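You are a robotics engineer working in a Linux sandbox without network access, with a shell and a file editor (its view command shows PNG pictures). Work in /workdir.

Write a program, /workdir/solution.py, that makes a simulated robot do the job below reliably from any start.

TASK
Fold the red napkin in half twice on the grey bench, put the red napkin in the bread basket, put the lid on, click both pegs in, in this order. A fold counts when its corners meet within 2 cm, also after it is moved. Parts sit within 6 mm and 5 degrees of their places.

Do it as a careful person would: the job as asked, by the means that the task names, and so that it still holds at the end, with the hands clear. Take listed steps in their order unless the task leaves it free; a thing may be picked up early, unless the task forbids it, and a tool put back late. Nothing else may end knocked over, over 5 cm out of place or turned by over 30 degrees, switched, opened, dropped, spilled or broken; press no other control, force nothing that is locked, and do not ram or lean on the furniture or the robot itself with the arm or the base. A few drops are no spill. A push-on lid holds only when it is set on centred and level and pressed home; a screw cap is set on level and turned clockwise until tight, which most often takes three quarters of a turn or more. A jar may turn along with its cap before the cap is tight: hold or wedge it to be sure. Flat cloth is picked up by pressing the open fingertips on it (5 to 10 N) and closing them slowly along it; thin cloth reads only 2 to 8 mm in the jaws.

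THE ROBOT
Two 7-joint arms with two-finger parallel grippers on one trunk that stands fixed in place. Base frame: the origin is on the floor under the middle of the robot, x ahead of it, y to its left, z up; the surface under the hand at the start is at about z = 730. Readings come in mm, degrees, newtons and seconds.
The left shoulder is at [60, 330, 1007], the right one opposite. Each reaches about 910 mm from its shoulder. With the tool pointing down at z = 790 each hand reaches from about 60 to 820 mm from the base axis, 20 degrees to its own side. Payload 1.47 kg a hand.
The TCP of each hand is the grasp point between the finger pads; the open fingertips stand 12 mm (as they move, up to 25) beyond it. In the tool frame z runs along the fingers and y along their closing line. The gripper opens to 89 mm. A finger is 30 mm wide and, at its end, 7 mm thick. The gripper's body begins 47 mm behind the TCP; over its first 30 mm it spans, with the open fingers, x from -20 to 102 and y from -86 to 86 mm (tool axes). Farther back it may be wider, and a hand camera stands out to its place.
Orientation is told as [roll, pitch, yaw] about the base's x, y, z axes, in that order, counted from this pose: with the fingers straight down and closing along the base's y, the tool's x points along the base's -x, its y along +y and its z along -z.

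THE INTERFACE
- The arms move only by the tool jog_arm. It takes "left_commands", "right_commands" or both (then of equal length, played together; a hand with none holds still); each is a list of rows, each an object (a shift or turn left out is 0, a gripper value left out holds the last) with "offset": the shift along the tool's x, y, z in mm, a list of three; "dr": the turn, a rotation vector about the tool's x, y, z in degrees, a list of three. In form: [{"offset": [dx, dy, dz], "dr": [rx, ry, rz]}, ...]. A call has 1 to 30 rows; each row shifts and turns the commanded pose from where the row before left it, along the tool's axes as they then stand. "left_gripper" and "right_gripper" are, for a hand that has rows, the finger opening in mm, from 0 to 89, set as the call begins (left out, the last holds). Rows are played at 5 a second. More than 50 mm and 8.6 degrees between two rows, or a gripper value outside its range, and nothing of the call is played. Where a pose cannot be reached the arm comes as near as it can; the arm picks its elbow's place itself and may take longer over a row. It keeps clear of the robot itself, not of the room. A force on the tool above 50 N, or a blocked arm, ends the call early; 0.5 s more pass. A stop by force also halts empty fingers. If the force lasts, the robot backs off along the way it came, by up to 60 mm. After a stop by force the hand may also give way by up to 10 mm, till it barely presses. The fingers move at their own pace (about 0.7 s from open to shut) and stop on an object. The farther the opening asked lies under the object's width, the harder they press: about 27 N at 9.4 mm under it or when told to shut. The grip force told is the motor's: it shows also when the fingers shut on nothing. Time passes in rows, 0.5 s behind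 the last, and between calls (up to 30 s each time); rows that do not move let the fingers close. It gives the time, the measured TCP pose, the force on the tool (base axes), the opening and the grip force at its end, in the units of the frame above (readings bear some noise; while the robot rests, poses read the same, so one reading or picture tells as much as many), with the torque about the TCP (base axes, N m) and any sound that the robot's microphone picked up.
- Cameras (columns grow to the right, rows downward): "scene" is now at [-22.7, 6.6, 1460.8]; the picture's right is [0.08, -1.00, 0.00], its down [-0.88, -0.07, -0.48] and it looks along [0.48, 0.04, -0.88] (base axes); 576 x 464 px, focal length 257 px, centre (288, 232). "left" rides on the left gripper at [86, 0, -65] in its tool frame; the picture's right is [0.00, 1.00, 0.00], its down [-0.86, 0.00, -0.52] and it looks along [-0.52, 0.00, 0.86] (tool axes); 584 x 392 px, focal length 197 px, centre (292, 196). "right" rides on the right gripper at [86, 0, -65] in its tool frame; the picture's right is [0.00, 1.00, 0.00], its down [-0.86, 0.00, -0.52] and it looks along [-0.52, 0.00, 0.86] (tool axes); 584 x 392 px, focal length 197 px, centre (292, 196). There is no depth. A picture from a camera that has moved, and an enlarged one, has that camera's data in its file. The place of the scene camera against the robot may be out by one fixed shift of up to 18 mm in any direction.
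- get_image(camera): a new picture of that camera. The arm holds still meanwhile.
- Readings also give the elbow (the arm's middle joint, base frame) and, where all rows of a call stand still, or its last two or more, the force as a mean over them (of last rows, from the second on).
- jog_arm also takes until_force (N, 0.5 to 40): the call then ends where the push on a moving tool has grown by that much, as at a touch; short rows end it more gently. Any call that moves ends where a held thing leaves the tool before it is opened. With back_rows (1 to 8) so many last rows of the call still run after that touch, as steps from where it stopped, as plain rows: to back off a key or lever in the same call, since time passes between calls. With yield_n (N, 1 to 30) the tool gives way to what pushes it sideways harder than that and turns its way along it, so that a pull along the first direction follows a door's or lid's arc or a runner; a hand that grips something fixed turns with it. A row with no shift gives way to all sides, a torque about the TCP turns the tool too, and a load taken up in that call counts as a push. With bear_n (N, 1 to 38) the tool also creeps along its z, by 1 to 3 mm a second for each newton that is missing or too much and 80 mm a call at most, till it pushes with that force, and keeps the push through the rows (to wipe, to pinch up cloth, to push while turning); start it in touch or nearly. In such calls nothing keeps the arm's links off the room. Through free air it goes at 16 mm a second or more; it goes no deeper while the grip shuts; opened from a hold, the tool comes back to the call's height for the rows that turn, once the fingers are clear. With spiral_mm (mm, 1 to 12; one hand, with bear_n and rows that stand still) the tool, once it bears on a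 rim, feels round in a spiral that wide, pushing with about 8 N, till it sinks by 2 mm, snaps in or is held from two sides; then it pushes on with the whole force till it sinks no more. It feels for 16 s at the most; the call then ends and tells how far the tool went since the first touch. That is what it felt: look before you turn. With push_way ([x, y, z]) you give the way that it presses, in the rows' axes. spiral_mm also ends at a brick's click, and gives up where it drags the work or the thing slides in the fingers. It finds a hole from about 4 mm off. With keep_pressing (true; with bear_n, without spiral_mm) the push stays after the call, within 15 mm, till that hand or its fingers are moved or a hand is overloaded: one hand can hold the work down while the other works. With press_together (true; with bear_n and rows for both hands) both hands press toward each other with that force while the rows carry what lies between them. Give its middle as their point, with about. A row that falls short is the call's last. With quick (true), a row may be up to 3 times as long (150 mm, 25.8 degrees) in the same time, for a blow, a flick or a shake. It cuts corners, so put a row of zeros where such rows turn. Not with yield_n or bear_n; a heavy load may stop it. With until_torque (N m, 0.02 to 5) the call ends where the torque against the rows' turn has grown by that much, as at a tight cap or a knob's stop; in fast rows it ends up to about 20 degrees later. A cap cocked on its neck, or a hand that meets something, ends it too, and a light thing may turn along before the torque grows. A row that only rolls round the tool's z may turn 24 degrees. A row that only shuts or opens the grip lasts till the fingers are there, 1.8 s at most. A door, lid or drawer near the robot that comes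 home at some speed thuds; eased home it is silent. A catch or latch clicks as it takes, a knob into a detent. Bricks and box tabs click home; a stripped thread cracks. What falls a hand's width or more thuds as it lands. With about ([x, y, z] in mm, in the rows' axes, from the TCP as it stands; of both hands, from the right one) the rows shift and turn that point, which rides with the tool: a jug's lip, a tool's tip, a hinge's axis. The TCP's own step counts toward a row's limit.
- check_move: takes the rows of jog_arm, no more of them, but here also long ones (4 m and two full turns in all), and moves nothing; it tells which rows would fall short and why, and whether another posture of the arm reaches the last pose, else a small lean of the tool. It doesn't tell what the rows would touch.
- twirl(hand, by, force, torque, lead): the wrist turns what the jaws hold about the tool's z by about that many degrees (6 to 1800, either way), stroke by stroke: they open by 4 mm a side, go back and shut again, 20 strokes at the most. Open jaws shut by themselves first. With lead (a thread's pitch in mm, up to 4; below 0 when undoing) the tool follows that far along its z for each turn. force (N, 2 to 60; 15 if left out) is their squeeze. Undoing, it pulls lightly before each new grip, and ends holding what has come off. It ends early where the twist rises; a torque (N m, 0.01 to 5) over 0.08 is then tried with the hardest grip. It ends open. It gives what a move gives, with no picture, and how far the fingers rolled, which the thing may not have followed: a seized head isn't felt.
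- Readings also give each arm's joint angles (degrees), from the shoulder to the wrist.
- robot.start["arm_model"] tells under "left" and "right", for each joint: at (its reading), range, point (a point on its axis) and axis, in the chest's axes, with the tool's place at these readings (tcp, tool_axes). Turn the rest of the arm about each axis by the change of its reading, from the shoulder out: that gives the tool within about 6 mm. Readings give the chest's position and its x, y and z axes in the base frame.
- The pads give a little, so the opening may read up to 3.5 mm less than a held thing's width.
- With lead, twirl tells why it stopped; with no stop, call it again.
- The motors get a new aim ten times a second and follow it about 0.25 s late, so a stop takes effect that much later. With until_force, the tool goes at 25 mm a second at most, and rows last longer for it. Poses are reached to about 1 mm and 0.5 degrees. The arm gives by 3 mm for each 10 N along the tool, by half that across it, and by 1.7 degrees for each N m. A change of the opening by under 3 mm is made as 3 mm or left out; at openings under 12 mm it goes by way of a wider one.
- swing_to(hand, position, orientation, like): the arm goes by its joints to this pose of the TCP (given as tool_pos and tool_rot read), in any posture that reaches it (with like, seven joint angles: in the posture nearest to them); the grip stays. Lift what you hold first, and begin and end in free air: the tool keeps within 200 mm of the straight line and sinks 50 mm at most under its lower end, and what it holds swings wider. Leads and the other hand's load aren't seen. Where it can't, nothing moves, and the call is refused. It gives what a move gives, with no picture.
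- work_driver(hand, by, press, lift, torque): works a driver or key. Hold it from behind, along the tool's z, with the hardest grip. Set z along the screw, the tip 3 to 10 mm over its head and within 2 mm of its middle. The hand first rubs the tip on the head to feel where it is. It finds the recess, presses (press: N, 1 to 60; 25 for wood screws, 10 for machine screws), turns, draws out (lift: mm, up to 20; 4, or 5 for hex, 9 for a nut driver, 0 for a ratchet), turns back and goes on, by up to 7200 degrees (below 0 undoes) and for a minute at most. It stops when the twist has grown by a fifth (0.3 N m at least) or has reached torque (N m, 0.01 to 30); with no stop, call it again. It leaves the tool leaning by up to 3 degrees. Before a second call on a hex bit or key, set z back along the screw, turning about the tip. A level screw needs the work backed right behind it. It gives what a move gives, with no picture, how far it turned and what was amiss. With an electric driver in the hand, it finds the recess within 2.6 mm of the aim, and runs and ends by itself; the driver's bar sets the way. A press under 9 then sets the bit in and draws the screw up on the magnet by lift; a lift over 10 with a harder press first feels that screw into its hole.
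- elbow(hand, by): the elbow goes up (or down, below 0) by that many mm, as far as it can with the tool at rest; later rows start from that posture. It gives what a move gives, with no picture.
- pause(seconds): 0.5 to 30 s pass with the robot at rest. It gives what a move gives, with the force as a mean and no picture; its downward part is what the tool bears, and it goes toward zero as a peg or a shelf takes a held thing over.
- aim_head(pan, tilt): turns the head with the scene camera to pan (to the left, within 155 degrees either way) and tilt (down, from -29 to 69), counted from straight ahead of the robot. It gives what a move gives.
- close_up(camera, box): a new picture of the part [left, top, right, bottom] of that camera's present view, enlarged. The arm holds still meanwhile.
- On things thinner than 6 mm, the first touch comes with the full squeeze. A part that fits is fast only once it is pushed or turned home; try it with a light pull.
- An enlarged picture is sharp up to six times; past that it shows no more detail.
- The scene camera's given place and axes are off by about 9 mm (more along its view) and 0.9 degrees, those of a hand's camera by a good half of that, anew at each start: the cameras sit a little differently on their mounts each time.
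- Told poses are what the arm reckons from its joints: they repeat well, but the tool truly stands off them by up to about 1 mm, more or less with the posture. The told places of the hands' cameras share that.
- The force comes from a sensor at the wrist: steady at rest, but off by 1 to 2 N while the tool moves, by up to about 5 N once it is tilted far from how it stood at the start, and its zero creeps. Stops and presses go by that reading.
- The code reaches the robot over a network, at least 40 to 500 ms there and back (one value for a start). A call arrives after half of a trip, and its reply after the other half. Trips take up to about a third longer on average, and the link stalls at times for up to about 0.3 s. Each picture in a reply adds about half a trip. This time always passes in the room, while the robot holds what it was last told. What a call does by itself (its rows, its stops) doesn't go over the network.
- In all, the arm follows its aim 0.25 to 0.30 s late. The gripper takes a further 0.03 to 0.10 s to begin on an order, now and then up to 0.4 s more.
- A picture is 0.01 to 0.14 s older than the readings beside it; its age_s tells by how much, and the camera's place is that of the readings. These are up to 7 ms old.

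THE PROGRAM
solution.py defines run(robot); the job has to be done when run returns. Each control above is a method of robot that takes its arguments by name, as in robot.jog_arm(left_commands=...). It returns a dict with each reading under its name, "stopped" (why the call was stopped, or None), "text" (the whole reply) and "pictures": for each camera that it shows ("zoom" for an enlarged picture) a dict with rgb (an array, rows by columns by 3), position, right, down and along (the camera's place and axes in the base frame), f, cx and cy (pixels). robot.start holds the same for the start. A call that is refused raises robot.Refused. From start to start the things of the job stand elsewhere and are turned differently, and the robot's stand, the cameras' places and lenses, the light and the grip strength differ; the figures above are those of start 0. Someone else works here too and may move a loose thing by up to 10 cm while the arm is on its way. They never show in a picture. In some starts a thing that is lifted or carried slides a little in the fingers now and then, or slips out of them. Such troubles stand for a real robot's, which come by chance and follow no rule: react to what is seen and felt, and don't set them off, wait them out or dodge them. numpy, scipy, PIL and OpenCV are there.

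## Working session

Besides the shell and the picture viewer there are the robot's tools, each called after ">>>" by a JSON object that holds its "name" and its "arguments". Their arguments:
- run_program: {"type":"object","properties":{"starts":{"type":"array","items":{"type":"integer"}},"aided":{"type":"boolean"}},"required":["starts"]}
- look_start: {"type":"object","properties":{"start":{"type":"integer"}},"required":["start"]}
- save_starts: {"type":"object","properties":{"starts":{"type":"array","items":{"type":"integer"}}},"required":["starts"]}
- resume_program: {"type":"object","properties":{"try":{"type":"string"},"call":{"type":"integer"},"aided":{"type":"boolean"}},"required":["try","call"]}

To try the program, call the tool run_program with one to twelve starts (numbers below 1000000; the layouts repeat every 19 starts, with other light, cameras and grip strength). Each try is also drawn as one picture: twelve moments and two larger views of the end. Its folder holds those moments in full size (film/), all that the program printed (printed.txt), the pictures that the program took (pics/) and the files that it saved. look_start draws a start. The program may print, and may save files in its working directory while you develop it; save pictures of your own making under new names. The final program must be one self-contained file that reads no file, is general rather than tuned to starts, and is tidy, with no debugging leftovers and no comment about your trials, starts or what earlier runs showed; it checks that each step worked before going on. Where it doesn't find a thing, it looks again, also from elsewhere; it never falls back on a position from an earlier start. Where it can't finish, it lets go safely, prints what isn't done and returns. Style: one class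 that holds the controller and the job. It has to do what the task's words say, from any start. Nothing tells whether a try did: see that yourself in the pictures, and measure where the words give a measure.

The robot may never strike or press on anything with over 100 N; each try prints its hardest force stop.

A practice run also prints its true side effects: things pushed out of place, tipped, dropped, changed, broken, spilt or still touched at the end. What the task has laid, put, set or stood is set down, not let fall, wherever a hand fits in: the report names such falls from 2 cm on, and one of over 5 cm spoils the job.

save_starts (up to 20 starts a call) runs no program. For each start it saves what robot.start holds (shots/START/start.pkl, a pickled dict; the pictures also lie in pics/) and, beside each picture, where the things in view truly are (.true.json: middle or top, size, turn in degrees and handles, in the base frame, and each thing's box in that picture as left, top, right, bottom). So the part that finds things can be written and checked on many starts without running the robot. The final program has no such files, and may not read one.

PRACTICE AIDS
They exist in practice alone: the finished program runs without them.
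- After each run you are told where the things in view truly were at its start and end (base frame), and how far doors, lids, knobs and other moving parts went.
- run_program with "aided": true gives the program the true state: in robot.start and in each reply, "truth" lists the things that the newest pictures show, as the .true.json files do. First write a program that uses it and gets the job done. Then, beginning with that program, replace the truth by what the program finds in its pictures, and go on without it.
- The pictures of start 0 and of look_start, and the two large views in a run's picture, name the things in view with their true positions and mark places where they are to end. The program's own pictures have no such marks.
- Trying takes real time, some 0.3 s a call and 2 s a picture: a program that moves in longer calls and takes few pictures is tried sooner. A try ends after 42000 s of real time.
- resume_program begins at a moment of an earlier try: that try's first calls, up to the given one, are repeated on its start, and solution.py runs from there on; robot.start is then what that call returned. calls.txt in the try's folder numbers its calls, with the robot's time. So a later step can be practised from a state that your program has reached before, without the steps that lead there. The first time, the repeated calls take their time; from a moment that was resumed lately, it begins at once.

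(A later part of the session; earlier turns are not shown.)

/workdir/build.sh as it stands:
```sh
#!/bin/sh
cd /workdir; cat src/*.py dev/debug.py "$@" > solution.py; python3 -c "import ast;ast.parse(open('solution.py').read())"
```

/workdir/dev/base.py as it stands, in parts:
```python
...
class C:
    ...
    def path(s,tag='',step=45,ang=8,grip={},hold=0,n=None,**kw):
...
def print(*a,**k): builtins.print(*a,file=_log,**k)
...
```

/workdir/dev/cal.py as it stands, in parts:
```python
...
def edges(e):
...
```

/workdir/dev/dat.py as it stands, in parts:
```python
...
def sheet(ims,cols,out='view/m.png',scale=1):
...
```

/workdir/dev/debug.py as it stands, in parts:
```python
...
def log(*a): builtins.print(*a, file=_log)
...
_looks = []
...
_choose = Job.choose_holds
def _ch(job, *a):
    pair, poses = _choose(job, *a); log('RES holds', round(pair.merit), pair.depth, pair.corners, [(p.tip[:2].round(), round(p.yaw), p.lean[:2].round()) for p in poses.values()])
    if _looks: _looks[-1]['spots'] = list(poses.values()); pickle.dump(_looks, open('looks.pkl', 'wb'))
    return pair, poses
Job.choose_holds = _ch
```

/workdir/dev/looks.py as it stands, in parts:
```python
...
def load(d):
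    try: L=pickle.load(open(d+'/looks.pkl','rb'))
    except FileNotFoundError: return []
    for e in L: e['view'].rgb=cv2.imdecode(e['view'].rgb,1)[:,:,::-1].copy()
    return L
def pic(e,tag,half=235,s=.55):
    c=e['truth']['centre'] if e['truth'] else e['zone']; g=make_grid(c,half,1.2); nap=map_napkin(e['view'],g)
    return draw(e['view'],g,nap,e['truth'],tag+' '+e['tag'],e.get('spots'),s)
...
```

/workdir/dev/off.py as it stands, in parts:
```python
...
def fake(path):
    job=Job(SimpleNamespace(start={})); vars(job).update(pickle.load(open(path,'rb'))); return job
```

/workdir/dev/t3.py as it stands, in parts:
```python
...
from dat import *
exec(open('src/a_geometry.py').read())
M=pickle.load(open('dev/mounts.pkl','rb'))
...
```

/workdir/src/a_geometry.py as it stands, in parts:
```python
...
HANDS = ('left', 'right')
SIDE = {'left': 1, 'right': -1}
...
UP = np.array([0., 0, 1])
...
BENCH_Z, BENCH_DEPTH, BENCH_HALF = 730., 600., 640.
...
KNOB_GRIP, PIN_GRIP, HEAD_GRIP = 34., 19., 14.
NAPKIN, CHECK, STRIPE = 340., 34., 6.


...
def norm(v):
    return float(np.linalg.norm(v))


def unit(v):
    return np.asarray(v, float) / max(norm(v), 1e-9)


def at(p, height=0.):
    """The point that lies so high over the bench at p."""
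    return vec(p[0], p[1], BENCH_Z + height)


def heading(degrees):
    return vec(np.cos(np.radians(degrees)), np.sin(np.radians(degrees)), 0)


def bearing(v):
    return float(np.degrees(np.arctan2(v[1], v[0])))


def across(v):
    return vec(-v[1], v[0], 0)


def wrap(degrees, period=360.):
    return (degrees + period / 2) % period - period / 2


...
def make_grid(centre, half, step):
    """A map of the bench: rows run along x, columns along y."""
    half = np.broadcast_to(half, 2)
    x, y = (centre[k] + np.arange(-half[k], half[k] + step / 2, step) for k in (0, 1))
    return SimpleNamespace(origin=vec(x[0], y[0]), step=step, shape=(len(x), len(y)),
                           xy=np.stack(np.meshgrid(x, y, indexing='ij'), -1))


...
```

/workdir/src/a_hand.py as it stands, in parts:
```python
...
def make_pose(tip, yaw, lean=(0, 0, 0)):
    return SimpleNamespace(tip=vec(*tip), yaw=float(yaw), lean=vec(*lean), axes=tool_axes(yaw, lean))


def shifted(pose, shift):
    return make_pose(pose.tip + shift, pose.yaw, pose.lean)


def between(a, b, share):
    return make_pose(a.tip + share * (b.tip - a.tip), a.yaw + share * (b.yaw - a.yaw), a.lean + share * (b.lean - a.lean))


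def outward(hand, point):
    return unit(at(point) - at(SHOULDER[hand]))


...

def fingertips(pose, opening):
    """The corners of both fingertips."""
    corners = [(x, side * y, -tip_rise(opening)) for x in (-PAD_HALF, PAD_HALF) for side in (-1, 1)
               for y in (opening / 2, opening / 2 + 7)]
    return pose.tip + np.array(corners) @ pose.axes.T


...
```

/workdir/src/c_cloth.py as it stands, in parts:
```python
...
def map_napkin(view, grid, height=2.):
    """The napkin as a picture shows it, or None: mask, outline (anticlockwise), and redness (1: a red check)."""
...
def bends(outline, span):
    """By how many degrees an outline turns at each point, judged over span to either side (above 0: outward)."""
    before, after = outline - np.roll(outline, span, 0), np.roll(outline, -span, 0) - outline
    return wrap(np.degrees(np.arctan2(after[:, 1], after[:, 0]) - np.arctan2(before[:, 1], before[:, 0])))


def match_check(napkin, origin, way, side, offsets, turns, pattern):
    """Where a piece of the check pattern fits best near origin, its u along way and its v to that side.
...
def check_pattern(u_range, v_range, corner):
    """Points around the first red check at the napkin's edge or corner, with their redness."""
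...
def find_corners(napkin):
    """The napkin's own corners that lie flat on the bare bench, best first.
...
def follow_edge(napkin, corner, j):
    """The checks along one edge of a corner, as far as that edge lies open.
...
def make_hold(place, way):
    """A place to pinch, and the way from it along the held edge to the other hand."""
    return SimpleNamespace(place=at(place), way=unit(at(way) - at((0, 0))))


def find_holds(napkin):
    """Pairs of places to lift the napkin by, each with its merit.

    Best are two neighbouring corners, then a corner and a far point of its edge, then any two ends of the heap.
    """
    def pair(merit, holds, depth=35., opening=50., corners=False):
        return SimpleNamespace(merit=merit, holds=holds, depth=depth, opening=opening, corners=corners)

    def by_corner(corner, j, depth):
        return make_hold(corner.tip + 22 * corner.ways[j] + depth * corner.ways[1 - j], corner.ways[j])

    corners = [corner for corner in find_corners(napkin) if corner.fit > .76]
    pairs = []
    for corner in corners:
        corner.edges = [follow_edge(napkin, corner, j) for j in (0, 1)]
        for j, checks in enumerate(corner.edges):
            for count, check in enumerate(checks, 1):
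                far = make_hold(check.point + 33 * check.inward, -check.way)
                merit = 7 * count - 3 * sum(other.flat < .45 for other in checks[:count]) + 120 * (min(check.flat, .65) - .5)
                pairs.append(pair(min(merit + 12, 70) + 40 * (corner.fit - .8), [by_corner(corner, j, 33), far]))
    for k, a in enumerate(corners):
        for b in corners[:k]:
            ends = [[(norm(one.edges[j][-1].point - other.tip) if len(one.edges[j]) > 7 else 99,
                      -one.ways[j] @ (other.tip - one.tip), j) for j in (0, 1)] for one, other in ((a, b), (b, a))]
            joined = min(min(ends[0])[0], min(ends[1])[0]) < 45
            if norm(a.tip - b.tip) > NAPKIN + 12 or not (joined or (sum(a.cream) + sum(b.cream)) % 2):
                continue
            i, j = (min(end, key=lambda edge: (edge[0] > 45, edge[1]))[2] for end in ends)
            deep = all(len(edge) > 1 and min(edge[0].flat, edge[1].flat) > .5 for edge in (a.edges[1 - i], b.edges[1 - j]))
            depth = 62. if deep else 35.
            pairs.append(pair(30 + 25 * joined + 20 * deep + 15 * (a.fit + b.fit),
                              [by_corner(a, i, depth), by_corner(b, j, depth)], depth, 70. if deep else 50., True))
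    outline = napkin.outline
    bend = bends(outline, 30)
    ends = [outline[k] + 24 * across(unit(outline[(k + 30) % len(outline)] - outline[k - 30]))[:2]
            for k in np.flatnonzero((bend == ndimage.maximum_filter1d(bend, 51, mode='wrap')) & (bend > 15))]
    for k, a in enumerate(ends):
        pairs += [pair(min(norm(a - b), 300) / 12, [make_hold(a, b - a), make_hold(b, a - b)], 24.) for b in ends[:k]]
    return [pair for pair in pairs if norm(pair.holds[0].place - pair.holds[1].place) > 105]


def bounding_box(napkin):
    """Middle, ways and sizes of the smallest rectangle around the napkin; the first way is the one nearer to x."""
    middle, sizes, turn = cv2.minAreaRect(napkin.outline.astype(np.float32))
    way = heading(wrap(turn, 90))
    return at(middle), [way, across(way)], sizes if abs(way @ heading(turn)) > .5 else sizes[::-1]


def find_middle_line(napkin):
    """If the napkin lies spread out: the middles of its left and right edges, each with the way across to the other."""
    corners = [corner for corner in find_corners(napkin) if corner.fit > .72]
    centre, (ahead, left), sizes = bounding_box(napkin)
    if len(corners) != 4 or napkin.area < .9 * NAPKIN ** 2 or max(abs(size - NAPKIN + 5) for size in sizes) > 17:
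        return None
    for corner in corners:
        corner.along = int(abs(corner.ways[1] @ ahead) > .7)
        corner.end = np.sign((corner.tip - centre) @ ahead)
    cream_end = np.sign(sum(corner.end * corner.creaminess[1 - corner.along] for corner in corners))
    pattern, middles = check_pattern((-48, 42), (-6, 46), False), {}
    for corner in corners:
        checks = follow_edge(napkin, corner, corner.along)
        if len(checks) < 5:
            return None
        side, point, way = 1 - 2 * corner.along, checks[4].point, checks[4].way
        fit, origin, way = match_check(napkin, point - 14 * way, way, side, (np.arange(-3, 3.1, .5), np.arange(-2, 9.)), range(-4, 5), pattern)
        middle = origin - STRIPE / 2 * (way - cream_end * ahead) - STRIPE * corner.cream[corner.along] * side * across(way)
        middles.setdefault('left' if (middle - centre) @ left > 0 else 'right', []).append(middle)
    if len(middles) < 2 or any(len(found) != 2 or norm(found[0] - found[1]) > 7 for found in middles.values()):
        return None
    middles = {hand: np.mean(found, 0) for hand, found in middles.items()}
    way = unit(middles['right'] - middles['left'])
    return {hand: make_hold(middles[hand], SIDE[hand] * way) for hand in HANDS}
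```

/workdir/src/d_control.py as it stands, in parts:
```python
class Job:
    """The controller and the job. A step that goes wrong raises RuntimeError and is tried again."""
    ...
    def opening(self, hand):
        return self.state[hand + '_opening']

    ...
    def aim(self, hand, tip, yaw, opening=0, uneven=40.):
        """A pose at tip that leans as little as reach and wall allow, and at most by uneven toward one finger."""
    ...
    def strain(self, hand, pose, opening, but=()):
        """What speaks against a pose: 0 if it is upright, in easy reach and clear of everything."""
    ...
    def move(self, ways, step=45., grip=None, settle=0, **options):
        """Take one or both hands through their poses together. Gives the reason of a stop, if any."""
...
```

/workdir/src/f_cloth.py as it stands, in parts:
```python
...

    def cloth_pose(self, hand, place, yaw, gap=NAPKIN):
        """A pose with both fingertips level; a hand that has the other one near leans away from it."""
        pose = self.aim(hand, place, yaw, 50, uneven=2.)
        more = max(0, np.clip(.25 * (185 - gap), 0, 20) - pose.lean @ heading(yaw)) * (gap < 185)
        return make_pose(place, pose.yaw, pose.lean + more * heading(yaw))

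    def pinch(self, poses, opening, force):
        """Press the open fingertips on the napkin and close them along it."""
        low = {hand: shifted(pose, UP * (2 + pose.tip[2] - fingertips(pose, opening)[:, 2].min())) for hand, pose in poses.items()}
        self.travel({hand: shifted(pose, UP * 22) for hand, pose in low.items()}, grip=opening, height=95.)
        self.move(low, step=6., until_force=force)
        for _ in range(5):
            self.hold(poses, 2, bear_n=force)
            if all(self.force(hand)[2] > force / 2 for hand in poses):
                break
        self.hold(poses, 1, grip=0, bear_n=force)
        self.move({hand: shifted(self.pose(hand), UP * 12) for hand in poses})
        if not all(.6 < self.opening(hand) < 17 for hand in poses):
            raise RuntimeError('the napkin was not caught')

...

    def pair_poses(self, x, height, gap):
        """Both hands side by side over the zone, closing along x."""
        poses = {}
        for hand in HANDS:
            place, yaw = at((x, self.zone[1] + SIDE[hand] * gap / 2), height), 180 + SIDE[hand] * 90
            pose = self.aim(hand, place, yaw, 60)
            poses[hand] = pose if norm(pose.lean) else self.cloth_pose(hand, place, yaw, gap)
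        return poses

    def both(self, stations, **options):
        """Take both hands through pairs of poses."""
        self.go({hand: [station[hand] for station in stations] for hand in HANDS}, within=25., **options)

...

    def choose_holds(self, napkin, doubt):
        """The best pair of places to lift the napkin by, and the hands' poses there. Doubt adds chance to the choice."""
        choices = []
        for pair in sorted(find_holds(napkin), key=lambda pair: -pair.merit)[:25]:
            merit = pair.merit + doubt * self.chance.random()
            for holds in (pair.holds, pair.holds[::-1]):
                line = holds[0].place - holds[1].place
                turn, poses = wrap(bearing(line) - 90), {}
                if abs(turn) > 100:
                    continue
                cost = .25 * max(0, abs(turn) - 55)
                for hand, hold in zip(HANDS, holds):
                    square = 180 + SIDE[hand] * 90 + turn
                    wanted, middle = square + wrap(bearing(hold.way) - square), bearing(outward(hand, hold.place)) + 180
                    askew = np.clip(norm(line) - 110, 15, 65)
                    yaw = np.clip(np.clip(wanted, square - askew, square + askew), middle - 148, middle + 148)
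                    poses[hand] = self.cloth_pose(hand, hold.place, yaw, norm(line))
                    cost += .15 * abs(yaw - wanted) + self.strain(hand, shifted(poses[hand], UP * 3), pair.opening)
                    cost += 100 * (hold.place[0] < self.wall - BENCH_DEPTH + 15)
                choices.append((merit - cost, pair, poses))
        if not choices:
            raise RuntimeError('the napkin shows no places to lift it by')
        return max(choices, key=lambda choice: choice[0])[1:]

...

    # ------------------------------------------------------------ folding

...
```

```bash
cd /workdir; cat dev/looks.py dev/cv.py dev/off.py dev/lib.py dev/r4.py lg.sh; for s in 20 21 22 23 24 25 26 27 28 29 30 31; do echo == $s; grep RES runs/041_start$s/log.txt | grep -v holds | cut -c1-120; done
```

```text
import sys; sys.path.insert(0,'/workdir/dev')
from cv import *
def load(d):
    try: L=pickle.load(open(d+'/looks.pkl','rb'))
    except FileNotFoundError: return []
    for e in L: e['view'].rgb=cv2.imdecode(e['view'].rgb,1)[:,:,::-1].copy()
    return L
def pic(e,tag,half=235,s=.55):
    c=e['truth']['centre'] if e['truth'] else e['zone']; g=make_grid(c,half,1.2); nap=map_napkin(e['view'],g)
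    return draw(e['view'],g,nap,e['truth'],tag+' '+e['tag'],e.get('spots'),s)
if __name__=='__main__':
    run=sys.argv[1]; ims=[]; cols=int(sys.argv[2]); s=float(sys.argv[3])
    for st in sys.argv[4:]:
        L=load(f'runs/{run}_start{st}'); L=[e for k,e in enumerate(L) if e['tag'][0]=='p' and (k+1==len(L) or L[k+1]['tag']!=e['tag'])]
        row=[pic(e,st,s=s) for e in L][:cols]; ims+=row+[np.zeros((4,4,3),np.uint8)]*(cols-len(row))
    sheet(ims,cols)
from lib import *
def draw(view,grid,nap,truth=None,tag='',spots=None,s=1):
    im=np.clip(top_view(view,grid,2)[0],0,255).astype(np.uint8); im=cv2.resize(show(im),None,fx=s*grid.step,fy=s*grid.step,interpolation=cv2.INTER_AREA)
    def P(p):
        q=(vec(*grid.shape)-1-cells(grid,p))*s*grid.step; return int(q[1]),int(q[0])
    T=lambda t,p,c:cv2.putText(im,t,p,0,.38,c,1,cv2.LINE_AA)
    if nap is not None:
        for c in find_corners(nap):
            if c.fit<.5: continue
            T(f'{c.fit*100:.0f}',P(c.tip+vec(6,-6,0)),(255,255,0) if c.fit>.72 else (0,0,0))
            if c.fit<.65: continue
            for j in (0,1):
                cv2.line(im,P(c.tip),P(c.tip+25*c.ways[j]),(255,255,255) if c.cream[j] else (0,0,255),1,cv2.LINE_AA)
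                for k in follow_edge(nap,c,j): cv2.circle(im,P(k.point),2,(0,255,0) if k.flat>.65 else (255,255,0) if k.flat>.45 else (0,0,0),-1)
    if truth:
        for k,p in enumerate(truth['own_corners']): q=lift_to(view,p,2); cv2.circle(im,P(q),4,(0,255,255),1); T(str(k),P(q+vec(-14,-4,0)),(0,255,255))
    for p in spots or []: cv2.line(im,P(p.tip+25*heading(p.yaw+90)),P(p.tip-25*heading(p.yaw+90)),(255,0,255),2)
    T(tag+(f" a{nap.area/340**2:.2f}" if nap is not None else ''),(2,11),(255,255,255))
    return im
from lib import *
for _f in [1]: exec(''.join(open(f).read() for f in sorted(glob.glob('/workdir/src/[d-y]_*.py'))))
def fake(path):
    job=Job(SimpleNamespace(start={})); vars(job).update(pickle.load(open(path,'rb'))); return job
import sys,pickle,json,glob,time; sys.path.insert(0,'/workdir/dev')
from dat import *
for _f in sorted(glob.glob('/workdir/src/[a-c]_*.py')): exec(open(_f).read())
show=lambda im:np.ascontiguousarray(np.clip(im[::-1,::-1],0,255).astype(np.uint8))
np.set_printoptions(suppress=True,linewidth=200)
def main(job):
    restore(job, '../028_start26/state_d.pkl')
    for k in (0, 1):
        for n in range(3):
            try:
                job.click_peg(k, n > 0); mark(job, 'h%d' % k); log(job.peg_stands(k), job.peg_stands(1 - k)); break
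            except RuntimeError as e:
                log('RETRY', e); job.rest(*HANDS); job.pegs = []
                for y in (400, 100): job.note_pegs(job.look('left', at((560, y)), 400, 480), job.bench_grid(), False)
    job.rest(*HANDS)
#!/bin/bash
# compact log: lg.sh DIR [from-pattern]
grep -v "^#[0-9]* [0-9.]* r[0-9.]* [a-z_/]* \(clos\|get_\)" $1/log.txt | sed 's/ J\[.*//; s/; the commanded pose.*//; s/stopped in row/row/; s/the force on the tool changed by as much as was asked/touch/; s/ r[0-9]*\.[0-9] / /; s/main\///; s/jog_ //; s/l\[ *-\?0\. *-\?0\.\] //' | tr -s ' ' | awk '/^ /{printf "%s", $0; next}{printf "\n%s", $0}' | cut -c1-${2:-230}
== 20
RES zone [468.   0. 730.] 823.0 namespace(centre=array([602., 284., 730.]), yaw=90.0) 2
RES p0 call 19 t 35 sides 107 50 192 178 diag 120 196 open 0.26 top 70.0
RES cleared
RES p0 call 30 t 58 sides 107 50 192 178 diag 120 196 open 0.26 top 70.0
RES cleared
RES p0 call 41 t 80 sides 107 50 192 178 diag 120 196 open 0.26 top 70.0
RES p1 call 53 t 112 sides 87 151 317 257 diag 99 321 open 0.37 top 41.0
RES p2 call 72 t 156 sides 254 221 338 241 diag 398 345 open 0.74 top 32.0
RES p3 call 87 t 188 sides 337 285 338 199 diag 435 142 open 0.53 top 28.0
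RES cleared
RES p3 call 97 t 210 sides 215 287 339 96 diag 339 133 open 0.45 top 60.0
RES p4 call 115 t 248 sides 317 300 274 316 diag 425 427 open 0.77 top 27.0
RES p5 call 133 t 286 sides 197 331 294 315 diag 388 417 open 0.74 top 29.0
== 21
RES zone [518.  -4. 730.] 873.0 namespace(centre=array([650., 233., 730.]), yaw=90.0) 2
RES p0 call 19 t 31 sides 132 77 280 227 diag 196 216 open 0.32 top 60.0
RES cleared
RES p0 call 34 t 54 sides 132 77 280 227 diag 196 216 open 0.32 top 60.0
RES cleared
RES p0 call 45 t 76 sides 132 77 280 227 diag 196 216 open 0.32 top 60.0
RES cleared
RES p0 call 56 t 96 sides 132 77 280 227 diag 196 216 open 0.32 top 60.0
RES p1 call 74 t 134 sides 326 229 326 297 diag 435 398 open 0.78 top 26.0
RES p2 call 93 t 168 sides 332 328 265 308 diag 415 455 open 0.82 top 36.0
RES p3 call 112 t 207 sides 330 266 336 300 diag 429 444 open 0.83 top 28.0
RES p4 call 131 t 245 sides 331 275 319 300 diag 430 437 open 0.78 top 23.0
RES p5 call 150 t 282 sides 342 257 344 262 diag 428 432 open 0.78 top 19.0
== 22
RES zone [418. -30. 730.] 773.0 namespace(centre=array([553., 232., 730.]), yaw=90.0) 2
RES p0 call 19 t 31 sides 126 15 127 120 diag 124 114 open 0.2 top 70.0
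RES p1 call 31 t 62 sides 296 93 228 313 diag 286 139 open 0.44 top 41.0
RES p2 call 43 t 92 sides 248 319 296 194 diag 323 403 open 0.81 top 31.0
RES p3 call 61 t 130 sides 295 319 229 329 diag 412 418 open 0.79 top 24.0
RES p4 call 80 t 170 sides 266 332 272 313 diag 432 406 open 0.74 top 31.0
RES p5 call 98 t 209 sides 293 323 249 337 diag 430 422 open 0.8 top 32.0
== 23
RES zone [452.  80. 730.] 873.0 namespace(centre=array([650., 279., 730.]), yaw=90.0) 2
RES p0 call 19 t 36 sides 123 71 269 197 diag 189 209 open 0.3 top 60.0
RES cleared
RES p0 call 34 t 61 sides 123 71 269 197 diag 189 209 open 0.3 top 60.0
RES cleared
RES p0 call 45 t 84 sides 123 71 269 197 diag 189 209 open 0.3 top 60.0
RES cleared
RES p0 call 56 t 107 sides 123 71 269 197 diag 189 209 open 0.3 top 60.0
RES p1 call 68 t 140 sides 181 201 302 280 diag 29 335 open 0.4 top 49.0
RES p2 call 80 t 172 sides 182 276 282 208 diag 248 378 open 0.54 top 38.0
RES p3 call 92 t 205 sides 242 240 289 142 diag 239 373 open 0.52 top 43.0
RES p4 call 104 t 237 sides 271 313 246 73 diag 271 326 open 0.62 top 35.0
RES p5 call 116 t 269 sides 298 273 267 236 diag 388 371 open 0.7 top 33.0
== 24
RES zone [568.   0. 730.] 923.0 namespace(centre=array([699., 233., 730.]), yaw=90.0) 2
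RES p0 call 19 t 31 sides 135 81 279 226 diag 216 229 open 0.32 top 76.0
RES cleared
RES p0 call 31 t 58 sides 135 81 279 226 diag 216 229 open 0.32 top 76.0
RES cleared
RES p0 call 42 t 80 sides 135 81 279 226 diag 216 229 open 0.32 top 76.0
RES p1 call 54 t 111 sides 280 235 333 277 diag 441 349 open 0.7 top 29.0
RES RETRY the napkin was not caught
RES p2 call 65 t 138 sides 300 237 320 272 diag 438 360 open 0.7 top 30.0
RES p3 call 83 t 172 sides 218 210 317 307 diag 417 279 open 0.69 top 36.0
RES p4 call 95 t 203 sides 246 263 311 289 diag 420 359 open 0.73 top 34.0
RES RETRY the napkin was not caught
RES p5 call 106 t 230 sides 265 277 295 266 diag 417 360 open 0.71 top 35.0
== 25
RES zone [420.  68. 730.] 775.0 namespace(centre=array([555., 386., 730.]), yaw=90.0) 2
RES p0 call 19 t 33 sides 120 29 173 196 diag 115 189 open 0.27 top 73.0
RES cleared
RES p0 call 32 t 65 sides 120 29 173 196 diag 115 189 open 0.27 top 73.0
RES RETRY the napkin was not caught
RES p1 call 43 t 90 sides 136 32 196 209 diag 141 202 open 0.27 top 73.0
RES p2 call 55 t 119 sides 191 159 306 296 diag 34 329 open 0.42 top 40.0
RES p3 call 67 t 147 sides 218 227 310 303 diag 11 373 open 0.46 top 46.0
RES p4 call 79 t 180 sides 189 286 263 140 diag 202 326 open 0.44 top 42.0
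RES p5 call 99 t 219 sides 98 179 249 27 diag 258 100 open 0.28 top 42.0
== 26
RES zone [468.  40. 730.] 823.0 namespace(centre=array([604., 386., 730.]), yaw=90.0) 2
RES p0 call 19 t 32 sides 127 28 233 241 diag 138 232 open 0.31 top 64.0
RES p1 call 31 t 61 sides 246 169 318 280 diag 393 295 open 0.62 top 40.0
RES RETRY stopped in row 1 (left hand): the force on the tool passed its limit at 50 N (the readings are from after the 
RES p2 call 42 t 84 sides 195 198 299 275 diag 374 280 open 0.58 top 42.0
RES p3 call 54 t 114 sides 302 269 248 209 diag 357 368 open 0.71 top 37.0
RES p4 call 73 t 152 sides 330 249 334 218 diag 413 398 open 0.68 top 32.0
RES p5 call 92 t 190 sides 343 295 308 274 diag 447 415 open 0.75 top 24.0
== 27
RES zone [601. -22. 730.] 1023.0 namespace(centre=array([797., 186., 730.]), yaw=90.0) 2
RES p0 call 19 t 32 sides 128 66 242 161 diag 194 191 open 0.3 top 75.0
RES cleared
RES p0 call 31 t 62 sides 128 66 242 161 diag 194 191 open 0.3 top 75.0
RES p1 call 49 t 102 sides 204 282 249 158 diag 307 310 open 0.57 top 40.0
RES RETRY the napkin was not caught
RES p2 call 60 t 129 sides 217 297 246 166 diag 314 326 open 0.62 top 34.0
RES p3 call 79 t 170 sides 165 128 148 128 diag 249 139 open 0.28 top 45.0
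RES cleared
RES p3 call 91 t 198 sides 165 128 148 128 diag 249 139 open 0.28 top 45.0
RES RETRY a hand does not get to its place
    log('RES RETRY', e); recover(job)
== 28
RES zone [420. 140. 730.] 775.0 namespace(centre=array([555., 388., 730.]), yaw=90.0) 2
RES p0 call 23 t 34 sides 130 26 224 244 diag 113 221 open 0.28 top 61.0
RES cleared
RES p0 call 34 t 56 sides 130 26 224 244 diag 113 221 open 0.28 top 61.0
RES cleared
RES p0 call 45 t 80 sides 130 26 224 244 diag 113 221 open 0.28 top 61.0
RES p1 call 57 t 109 sides 179 235 301 273 diag 399 258 open 0.57 top 34.0
RES p2 call 69 t 140 sides 220 200 208 322 diag 312 350 open 0.63 top 26.0
RES p3 call 81 t 166 sides 167 232 220 281 diag 337 299 open 0.65 top 24.0
RES p4 call 93 t 197 sides 205 202 211 243 diag 301 306 open 0.59 top 42.0
RES p5 call 105 t 233 sides 308 184 269 304 diag 338 401 open 0.7 top 33.0
== 29
RES zone [468.   0. 730.] 823.0 namespace(centre=array([601., 275., 730.]), yaw=90.0) 2
RES p0 call 19 t 34 sides 121 52 177 175 diag 148 191 open 0.28 top 68.0
RES cleared
RES p0 call 31 t 65 sides 121 52 177 175 diag 148 191 open 0.28 top 68.0
RES cleared
RES p0 call 42 t 87 sides 121 52 177 175 diag 148 191 open 0.28 top 68.0
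RES RETRY the napkin was not caught
RES p1 call 53 t 114 sides 121 57 180 177 diag 166 190 open 0.27 top 62.0
RES p2 call 65 t 148 sides 312 204 272 308 diag 378 391 open 0.72 top 35.0
RES p3 call 83 t 187 sides 331 189 332 235 diag 412 373 open 0.66 top 37.0
RES p4 call 95 t 220 sides 344 268 294 281 diag 442 396 open 0.87 top 33.0
RES p5 call 114 t 260 sides 328 267 342 279 diag 440 423 open 0.78 top 25.0
== 30
RES zone [568. -16. 730.] 923.0 namespace(centre=array([698., 231., 730.]), yaw=90.0) 2
RES p0 call 19 t 30 sides 123 55 161 142 diag 110 142 open 0.22 top 63.0
RES p1 call 31 t 63 sides 244 192 94 222 diag 308 187 open 0.41 top 38.0
RES p2 call 43 t 97 sides 277 285 307 342 diag 423 431 open 0.87 top 29.0
RES p3 call 62 t 137 sides 290 337 310 321 diag 445 445 open 0.84 top 25.0
RES p4 call 81 t 177 sides 258 320 268 340 diag 427 416 open 0.8 top 22.0
RES p5 call 100 t 216 sides 216 337 280 333 diag 397 433 open 0.76 top 27.0
== 31
RES zone [468.  52. 730.] 823.0 namespace(centre=array([602., 281., 730.]), yaw=90.0) 2
RES p0 call 19 t 34 sides 112 28 182 170 diag 128 164 open 0.25 top 70.0
RES RETRY the peg was missed
RES p0 call 28 t 56 sides 112 28 182 170 diag 128 164 open 0.25 top 70.0
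RES cleared
RES p0 call 43 t 86 sides 112 28 182 170 diag 128 164 open 0.25 top 70.0
RES cleared
RES p0 call 55 t 113 sides 112 28 182 170 diag 128 164 open 0.25 top 70.0
RES p1 call 67 t 144 sides 172 212 321 159 diag 291 303 open 0.55 top 26.0
RES p2 call 79 t 175 sides 194 287 191 293 diag 372 322 open 0.7 top 34.0
RES p3 call 98 t 216 sides 302 237 258 339 diag 438 355 open 0.77 top 40.0
RES p4 call 117 t 257 sides 325 236 336 271 diag 442 388 open 0.76 top 26.0
RES p5 call 129 t 288 sides 337 290 339 290 diag 448 442 open 0.87 top 33.0
```

```bash
cd /workdir; python3 dev/looks.py 041 6 .55 29 30 31 21 22 20
```

```text
(no output)
```

View /workdir/view/m.png

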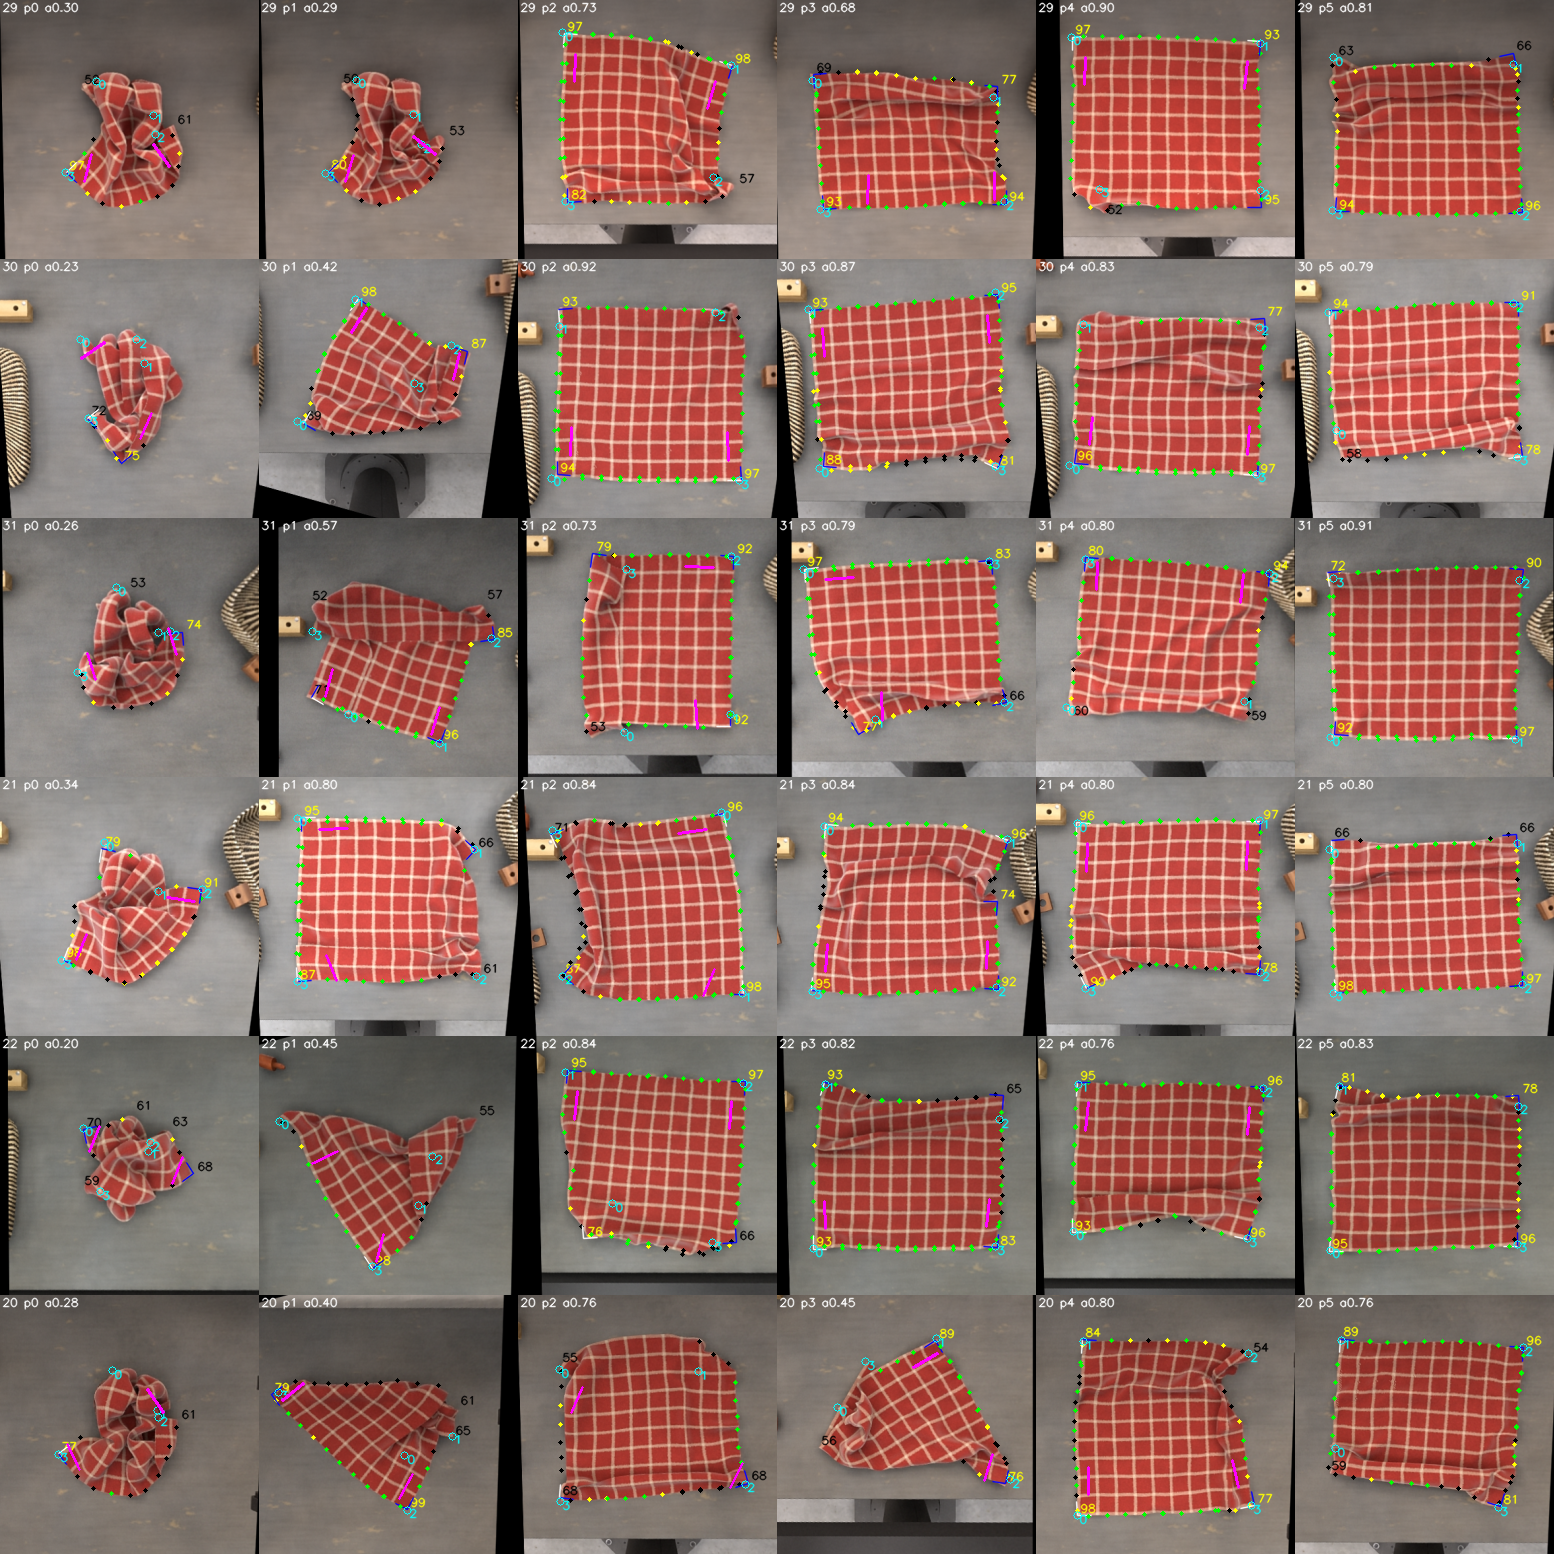

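```bash
cd /workdir; cat > dev/joints.py <<'E'
import sys,re,glob,numpy as np
for d in sorted(glob.glob(f'runs/{sys.argv[1]}_start*')):
    J={'l':[],'r':[]}
    for l in open(d+'/log.txt'):
        m=re.match(r'\s+([lr]) .* J\[(.*)\]',l)
        if m: J[m[1]].append(eval(m[2]))
    print(d[-8:],*[h+' '+' '.join(f'{a}..{b}' for a,b in zip(np.min(J[h][4:],0)[:6],np.max(J[h][4:],0)[:6])) for h in J if len(J[h])>5],sep='  ')
E
python3 dev/joints.py 041; ./lg.sh runs/041_start26 260 | grep -B4 -A2 "passed its limit" | head -20; grep -B8 "passed its limit" runs/041_start26/log.txt | cut -c1-200 | head -14
```

```text
_start20  l -35..37 -52..60 14..65 45..165 -60..29 19..117  r -26..16 -45..41 -3..58 47..165 -22..25 18..98
_start21  l -101..36 -45..75 10..143 44..149 -56..41 26..113  r -13..40 -33..65 -23..12 48..151 -10..7 21..83
_start22  l -110..33 -59..49 23..154 47..159 -50..46 20..117  r -24..15 -58..36 -2..53 46..167 -28..33 16..106
_start23  l -42..30 -57..64 1..63 43..165 -58..16 18..115  r -25..25 -39..49 -6..51 49..144 -30..18 27..96
_start24  l -35..35 -35..71 8..58 45..148 -52..25 26..112  r -12..38 -28..69 -30..14 46..148 -14..6 26..78
_start25  l -114..15 -71..67 5..129 48..173 -59..47 18..112  r -16..26 -45..46 -12..44 46..153 -25..19 24..98
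_start26  l -12..32 -48..34 -10..42 48..165 -25..26 18..114  r -23..34 -35..41 -18..32 48..155 -17..9 21..89
_start27  l -153..43 -76..76 15..135 20..133 -58..78 29..106  r -13..35 -26..62 -23..12 24..135 -10..8 27..76
_start28  l -19..63 -62..36 -45..50 47..181 -32..33 15..107  r -27..57 -28..48 -30..47 48..144 -21..8 26..89
_start29  l -23..46 -52..48 -1..49 46..160 -39..27 21..115  r -12..38 -41..34 -24..18 48..161 -11..11 22..84
_start30  l -18..37 -35..68 24..43 46..143 -40..20 28..107  r -18..15 -31..62 -8..25 47..146 -16..10 26..92
_start31  l -21..31 -52..41 -8..50 48..176 -33..23 18..114  r -18..48 -38..46 -27..46 48..152 -26..20 21..94
#32 66.6 spread/pinch/travel left=15 right=15 leftG=70.0 rightG=70.0 l [292.5 117.9 747.9] y-74 F[0.2, 0.0, 0.1] o70.6/0 r [525.1 33.8 749.1] y155 F[-0.8, 0.1, 0.1] o69.8/0
#33 68.2 spread/pinch left=4 right=4 until_force=8 l [292.4 117.5 724.8] y-74 F[0.1, -0.4, 0.1] o70.6/0 r [523.7 32.2 725.4] y155 F[-0.3, 0.3, 0.1] o69.8/0
#34 69.3 spread/pinch/hold left=2 right=2 bear_n=8 l [294.2 117.5 723.2] y-74 F[-1.4, 4.0, 12.5] o72.0/4 r [524.4 32.9 724.7] y155 F[-3.3, -0.7, 9.0] o71.3/3
#35 70.5 spread/pinch/hold left=1 right=1 leftG=0.0 rightG=0.0 bear_n=8 l [296.2 113.8 730.6] y-75 F[-0.4, 0.8, 4.9] o24.5/0 r [526.6 33.1 731.1] y155 F[-1.3, -0.3, 3.9] o33.1/1 > stops so far: 1, the hardest at 50 N > row 1 (left hand): the force on the tool 
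RES RETRY row 1 (left hand): the force on the tool passed its limit at 50 N (the readings are from after the stop)
#36 71.9 recover left=1 l [296.2 113.3 749.8] y-75 F[2.2, -0.8, -0.1] o3.2/28 > stops so far: 1, the hardest at 50 N
#37 73.3 recover/hold left=1 leftG=60.0 l [295.7 113.8 748.6] y-75 F[0.1, 0.0, -0.1] o59.8/0 > stops so far: 1, the hardest at 50 N
      r [523.7  32.2 725.4] y155 l[0. 0.] F[-0.3, 0.3, 0.1] o69.8/0 J[33, 39, 5, 99, -5, 42, 66]
#34 69.3 r5.2 spread/pinch/hold jog_ left=2 right=2 bear_n=8
      l [294.2 117.5 723.2] y-74 l[0. 0.] F[-1.4, 4.0, 12.5] o72.0/4 J[8, 2, 34, 160, -5, 18, 152]
      r [524.4  32.9 724.7] y155 l[ 0. -0.] F[-3.3, -0.7, 9.0] o71.3/3 J[34, 40, 5, 99, -5, 42, 66]
#35 70.5 r8.0 spread/pinch/hold jog_ left=1 right=1 leftG=0.0 rightG=0.0 bear_n=8
      l [296.2 113.8 730.6] y-75 l[0. 0.] F[-0.4, 0.8, 4.9] o24.5/0 J[8, 1, 34, 160, -2, 20, 150]
      r [526.6  33.1 731.1] y155 l[0. 0.] F[-1.3, -0.3, 3.9] o33.1/1 J[33, 39, 5, 98, -5, 42, 66]
      > stops so far: 1, the hardest at 50 N
      > stopped in row 1 (left hand): the force on the tool passed its limit at 50 N (the readings are from after the stop); the commanded pose is now the measured one
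RES RETRY stopped in row 1 (left hand): the force on the tool passed its limit at 50 N (the readings are from after the stop); the commanded pose is now the measured one
```

```bash
cd /workdir; python3 - <<'E'
import re
p='src/c_cloth.py'; s=open(p).read()
a=s.index('def find_holds(napkin):'); b=s.index('def bounding_box(napkin):')
s=s[:a]+'''def find_holds(napkin):
    """Pairs of places to lift the napkin by, each with its merit.

    Best are the corners of a whole edge, then a corner and a far point of its edge, then any two ends of the heap.
    """
    def by_corner(corner, j):
        return make_hold(corner.tip + 22 * corner.ways[j] + HOLD_DEPTH * corner.ways[1 - j], corner.ways[j])

    corners = [corner for corner in find_corners(napkin) if corner.fit > .76]
    pairs = []
    for corner in corners:
        corner.edges = [follow_edge(napkin, corner, j) for j in (0, 1)]
        for j, checks in enumerate(corner.edges):
            for count, check in enumerate(checks, 1):
                merit = 12 + 7 * count - 2 * sum(other.flat < .45 for other in checks[:count]) + 110 * (min(check.flat, .65) - .5)
                far = make_hold(check.point + HOLD_DEPTH * check.inward, -check.way)
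                pairs.append((merit + 40 * (corner.fit - .8), [by_corner(corner, j), far]))
    for k, a in enumerate(corners):
        for b in corners[:k]:
            ends = [[(norm(one.edges[j][-1].point - other.tip) if len(one.edges[j]) > 7 else 99,
                      -one.ways[j] @ (other.tip - one.tip), j) for j in (0, 1)] for one, other in ((a, b), (b, a))]
            joined, length = min(min(ends[0])[0], min(ends[1])[0]) < 45, norm(a.tip - b.tip)
            if length < NAPKIN + 12 and (joined or (sum(a.cream) + sum(b.cream)) % 2):
                i, j = (min(end, key=lambda edge: (edge[0] > 45, edge[1]))[2] for end in ends)
                whole = joined and max(len(a.edges[i]), len(b.edges[j])) == 9 and length > NAPKIN - 20
                pairs.append((20 + 15 * joined + 60 * whole + 20 * (a.fit + b.fit), [by_corner(a, i), by_corner(b, j)]))
    outline = napkin.outline
    bend = bends(outline, 30)
    ends = [outline[k] + 24 * across(unit(outline[(k + 30) % len(outline)] - outline[k - 30]))[:2]
            for k in np.flatnonzero((bend == ndimage.maximum_filter1d(bend, 51, mode='wrap')) & (bend > 15))]
    for k, a in enumerate(ends):
        pairs += [(min(norm(a - b), 300) / 12, [make_hold(a, b - a), make_hold(b, a - b)]) for b in ends[:k]]
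    return [(merit, holds) for merit, holds in pairs if norm(holds[0].place - holds[1].place) > 105]


'''+s[b:]
a=s.index('def find_middle_line(napkin):')
s=s[:a]+'''def find_middle_line(napkin):
    """If the napkin lies spread out from its near edge on: the middles of its left and right edges, as holds."""
    centre, (ahead, left), sizes = bounding_box(napkin)
    corners = [corner for corner in find_corners(napkin) if corner.fit > .8 and (corner.tip - centre) @ ahead < 0]
    corners.sort(key=lambda corner: -corner.tip @ left)
    if len(corners) != 2 or napkin.area < .8 * NAPKIN ** 2 or abs(norm(corners[0].tip - corners[1].tip) - NAPKIN) > 8:
        return None
    sides = [int(abs(corner.ways[1] @ ahead) > .7) for corner in corners]
    cream_first = sum(corner.creaminess[1 - j] for corner, j in zip(corners, sides)) > 0
    pattern, middles = check_pattern((-48, 42), (-6, 46), False), []
    for corner, j in zip(corners, sides):
        checks, side = follow_edge(napkin, corner, j), 1 - 2 * j
        if len(checks) < 6 or min(check.flat for check in checks[:6]) < .55:
            return None
        _, origin, way = match_check(napkin, checks[4].point - 14 * checks[4].way, checks[4].way, side,
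                                     (np.arange(-3, 3.1, .5), np.arange(-2, 9.)), range(-4, 5), pattern)
        middles.append(origin - STRIPE * (cream_first * way + corner.cream[j] * side * across(way)))
    way = middles[1] - middles[0]
    if abs(norm(way) - NAPKIN) > 10 or abs(unit(way) @ unit(corners[1].tip - corners[0].tip)) < .997:
        return None
    return {hand: make_hold(middle, SIDE[hand] * way) for hand, middle in zip(HANDS, middles)}
'''
open(p,'w').write(s)

p='src/a_geometry.py'; s=open(p).read()
s=s.replace("NAPKIN, CHECK, STRIPE = 340., 34., 6.\n","NAPKIN, CHECK, STRIPE, HOLD_DEPTH = 340., 34., 6., 33.\n")
open(p,'w').write(s)

p='src/f_cloth.py'; s=open(p).read()
a=s.index('    def cloth_pose('); b=s.index('    def pinch(')
s=s[:a]+'''    def cloth_pose(self, hand, place, yaw, lean=0.):
        """A pose with both fingertips level that leans along yaw by about so much."""
        pose = self.aim(hand, place, yaw, 50, uneven=2.)
        return pose if abs(pose.lean @ heading(yaw)) >= abs(lean) else make_pose(place, pose.yaw, lean * heading(yaw))

'''+s[b:]
a=s.index('    def pair_poses('); b=s.index('    def both(')
s=s[:a]+'''    def pair_poses(self, x, height, gap, flipped=()):
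        """Both hands side by side over the zone, closing along x, their cameras outside unless flipped."""
        return {hand: self.cloth_pose(hand, at((x, self.zone[1] + SIDE[hand] * gap / 2), height),
                                      180 + SIDE[hand] * (-90 if hand in flipped else 90), lean_apart(gap)) for hand in HANDS}

'''+s[b:]
a=s.index('    def choose_holds('); b=s.index('    # ------------------------------------------------------------ folding')
s=s[:a]+'''    def pair_grips(self, holds):
        """Ways for both hands to take two holds, as (cost, poses, flipped hands)."""
        line = holds[0].place - holds[1].place
        turn, gap = wrap(bearing(line) - 90), norm(line)
        if abs(turn) > 105 or min(hold.place[0] for hold in holds) < self.wall - BENCH_DEPTH + 15:
            return
        for flipped in [()] + [('left',), ('right',)] * (gap > 225) + [HANDS] * (gap > 290):
            cost, poses = .2 * max(0, abs(turn) - 55) + 3 * len(flipped), {}
            for hand, hold in zip(HANDS, holds):
                square, flip = 180 + SIDE[hand] * 90 + turn, SIDE[hand] * 180 * (hand in flipped)
                wanted, middle = square + wrap(bearing(hold.way) - square), bearing(outward(hand, hold.place)) + 180
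                askew = np.clip(gap - 110, 15, 65)
                yaw = np.clip(np.clip(wanted, square - askew, square + askew) - flip, middle - 145, middle + 145)
                poses[hand] = self.cloth_pose(hand, hold.place, yaw, lean_apart(gap))
                cost += .5 * abs(yaw + flip - wanted) + self.strain(hand, shifted(poses[hand], UP * 3), 50)
            yield cost, poses, flipped

    def choose_holds(self, napkin, doubt):
        """The hands' poses at the best places to lift the napkin by, and which hands are flipped. Doubt adds chance."""
        choices = []
        for merit, holds in sorted(find_holds(napkin), key=lambda pair: -pair[0])[:25]:
            merit += doubt * self.chance.random()
            choices += [(merit - cost, poses, flipped) for order in (holds, holds[::-1]) for cost, poses, flipped in self.pair_grips(order)]
        if not choices:
            raise RuntimeError('the napkin shows no places to lift it by')
        return max(choices, key=lambda choice: choice[0])[1:]

    def spread(self, napkin, doubt):
        """Lift the napkin with both hands, draw it taut and lay it out with a long drag."""
        poses, flipped = self.choose_holds(napkin, doubt)
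        gap = norm(poses['left'].tip - poses['right'].tip)
        length = NAPKIN - HOLD_DEPTH + (0 if gap > 250 else 60)
        end = self.zone[0] + length - NAPKIN / 2 - (0 if gap > 250 else 25)
        start, top = end - length - 40, length - 3
        self.pinch(poses, 50, 8)
        lifted = self.pair_poses(start, top, gap, flipped)
        stations = [{hand: shifted(self.pose(hand), UP * 50) for hand in HANDS}]
        for share in (.25, .5, .75):
            stations.append({hand: between(stations[0][hand], lifted[hand], share) for hand in HANDS})
            apart = stations[-1]['left'].tip - stations[-1]['right'].tip
            for hand in HANDS:
                stations[-1][hand].tip += SIDE[hand] * (gap * unit(apart) - apart) / 2
        self.heap = self.zone[None, :2]
        self.both(stations + [lifted], step=35.)
        if gap < NAPKIN - 52 and all(self.opening(hand) > .6 for hand in HANDS):
            self.move(self.pair_poses(start, top, NAPKIN - 38, flipped), step=10., until_force=3.5)
            gap = min(norm(self.pose('left').tip - self.pose('right').tip) - 3, NAPKIN - 44)
        else:
            self.hold(HANDS, 4)
        self.both([self.pair_poses(x, height, gap, flipped) for x, height in ((start + top - 45, 45), (end, 14))], step=35.)
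        self.hold(HANDS, 1, grip=60)
        self.both([self.pair_poses(end + 15, 70, gap, flipped)])

'''+s[b:]
s=s.replace("        self.hold(poses, 1, grip=0, bear_n=force)\n","        if self.hold(poses, 1, grip=0, bear_n=force, limit=True):\n            self.hold(poses, 1, grip=0, bear_n=force)\n")
open(p,'w').write(s)

p='src/a_hand.py'; s=open(p).read()
s=s.replace('''def fingertips(pose''','''def lean_apart(gap):
    """By how many degrees two hands lean away from each other when their tips are so near."""
    return float(np.clip(.25 * (185 - gap), 0, 20))


def fingertips(pose''')
open(p,'w').write(s)

p='dev/debug.py'; s=open(p).read()
a=s.index('def _ch(job')
s=s[:a]+'''def _ch(job, *a):
    poses, fl = _choose(job, *a); log('RES holds', fl, [(p.tip[:2].round(), round(p.yaw), p.lean[:2].round()) for p in poses.values()])
    if _looks: _looks[-1]['spots'] = list(poses.values()); pickle.dump(_looks, open('looks.pkl', 'wb'))
    return poses, fl
Job.choose_holds = _ch
'''
open(p,'w').write(s)
E
cat > dev/t9.py <<'E'
import sys; sys.path.insert(0,'/workdir/dev')
from looks import *
exec(open('/workdir/dev/off.py').read().split('\n',1)[1])
run=sys.argv[1]; ims=[]
for st in sys.argv[2:]:
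    d=f'runs/{run}_start{st}'; L=load(d)
    for k,e in enumerate(L):
        if e['tag'][0]!='p' or (k+1<len(L) and L[k+1]['tag']==e['tag']): continue
        job=fake(sorted(glob.glob(d+'/state_n*.pkl'),key=lambda f:len(f))[-1]); job.pegs=[]
        g=make_grid(e['truth']['centre'],(290,250),1.2); nap=map_napkin(e['view'],g); mid=find_middle_line(nap)
        if mid: e['spots']=[make_pose(h.place,bearing(h.way)) for h in mid.values()]; e['tag']+=' MID'
        else: p,fl=job.choose_holds(nap,0); e['spots']=list(p.values()); e['tag']+=' '+''.join(h[0] for h in fl)
        ims.append(pic(e,st,s=.5))
sheet(ims,7)
E
python3 dev/t9.py 041 20 23 24 25 26 28 31
```

```text
(no output)
```

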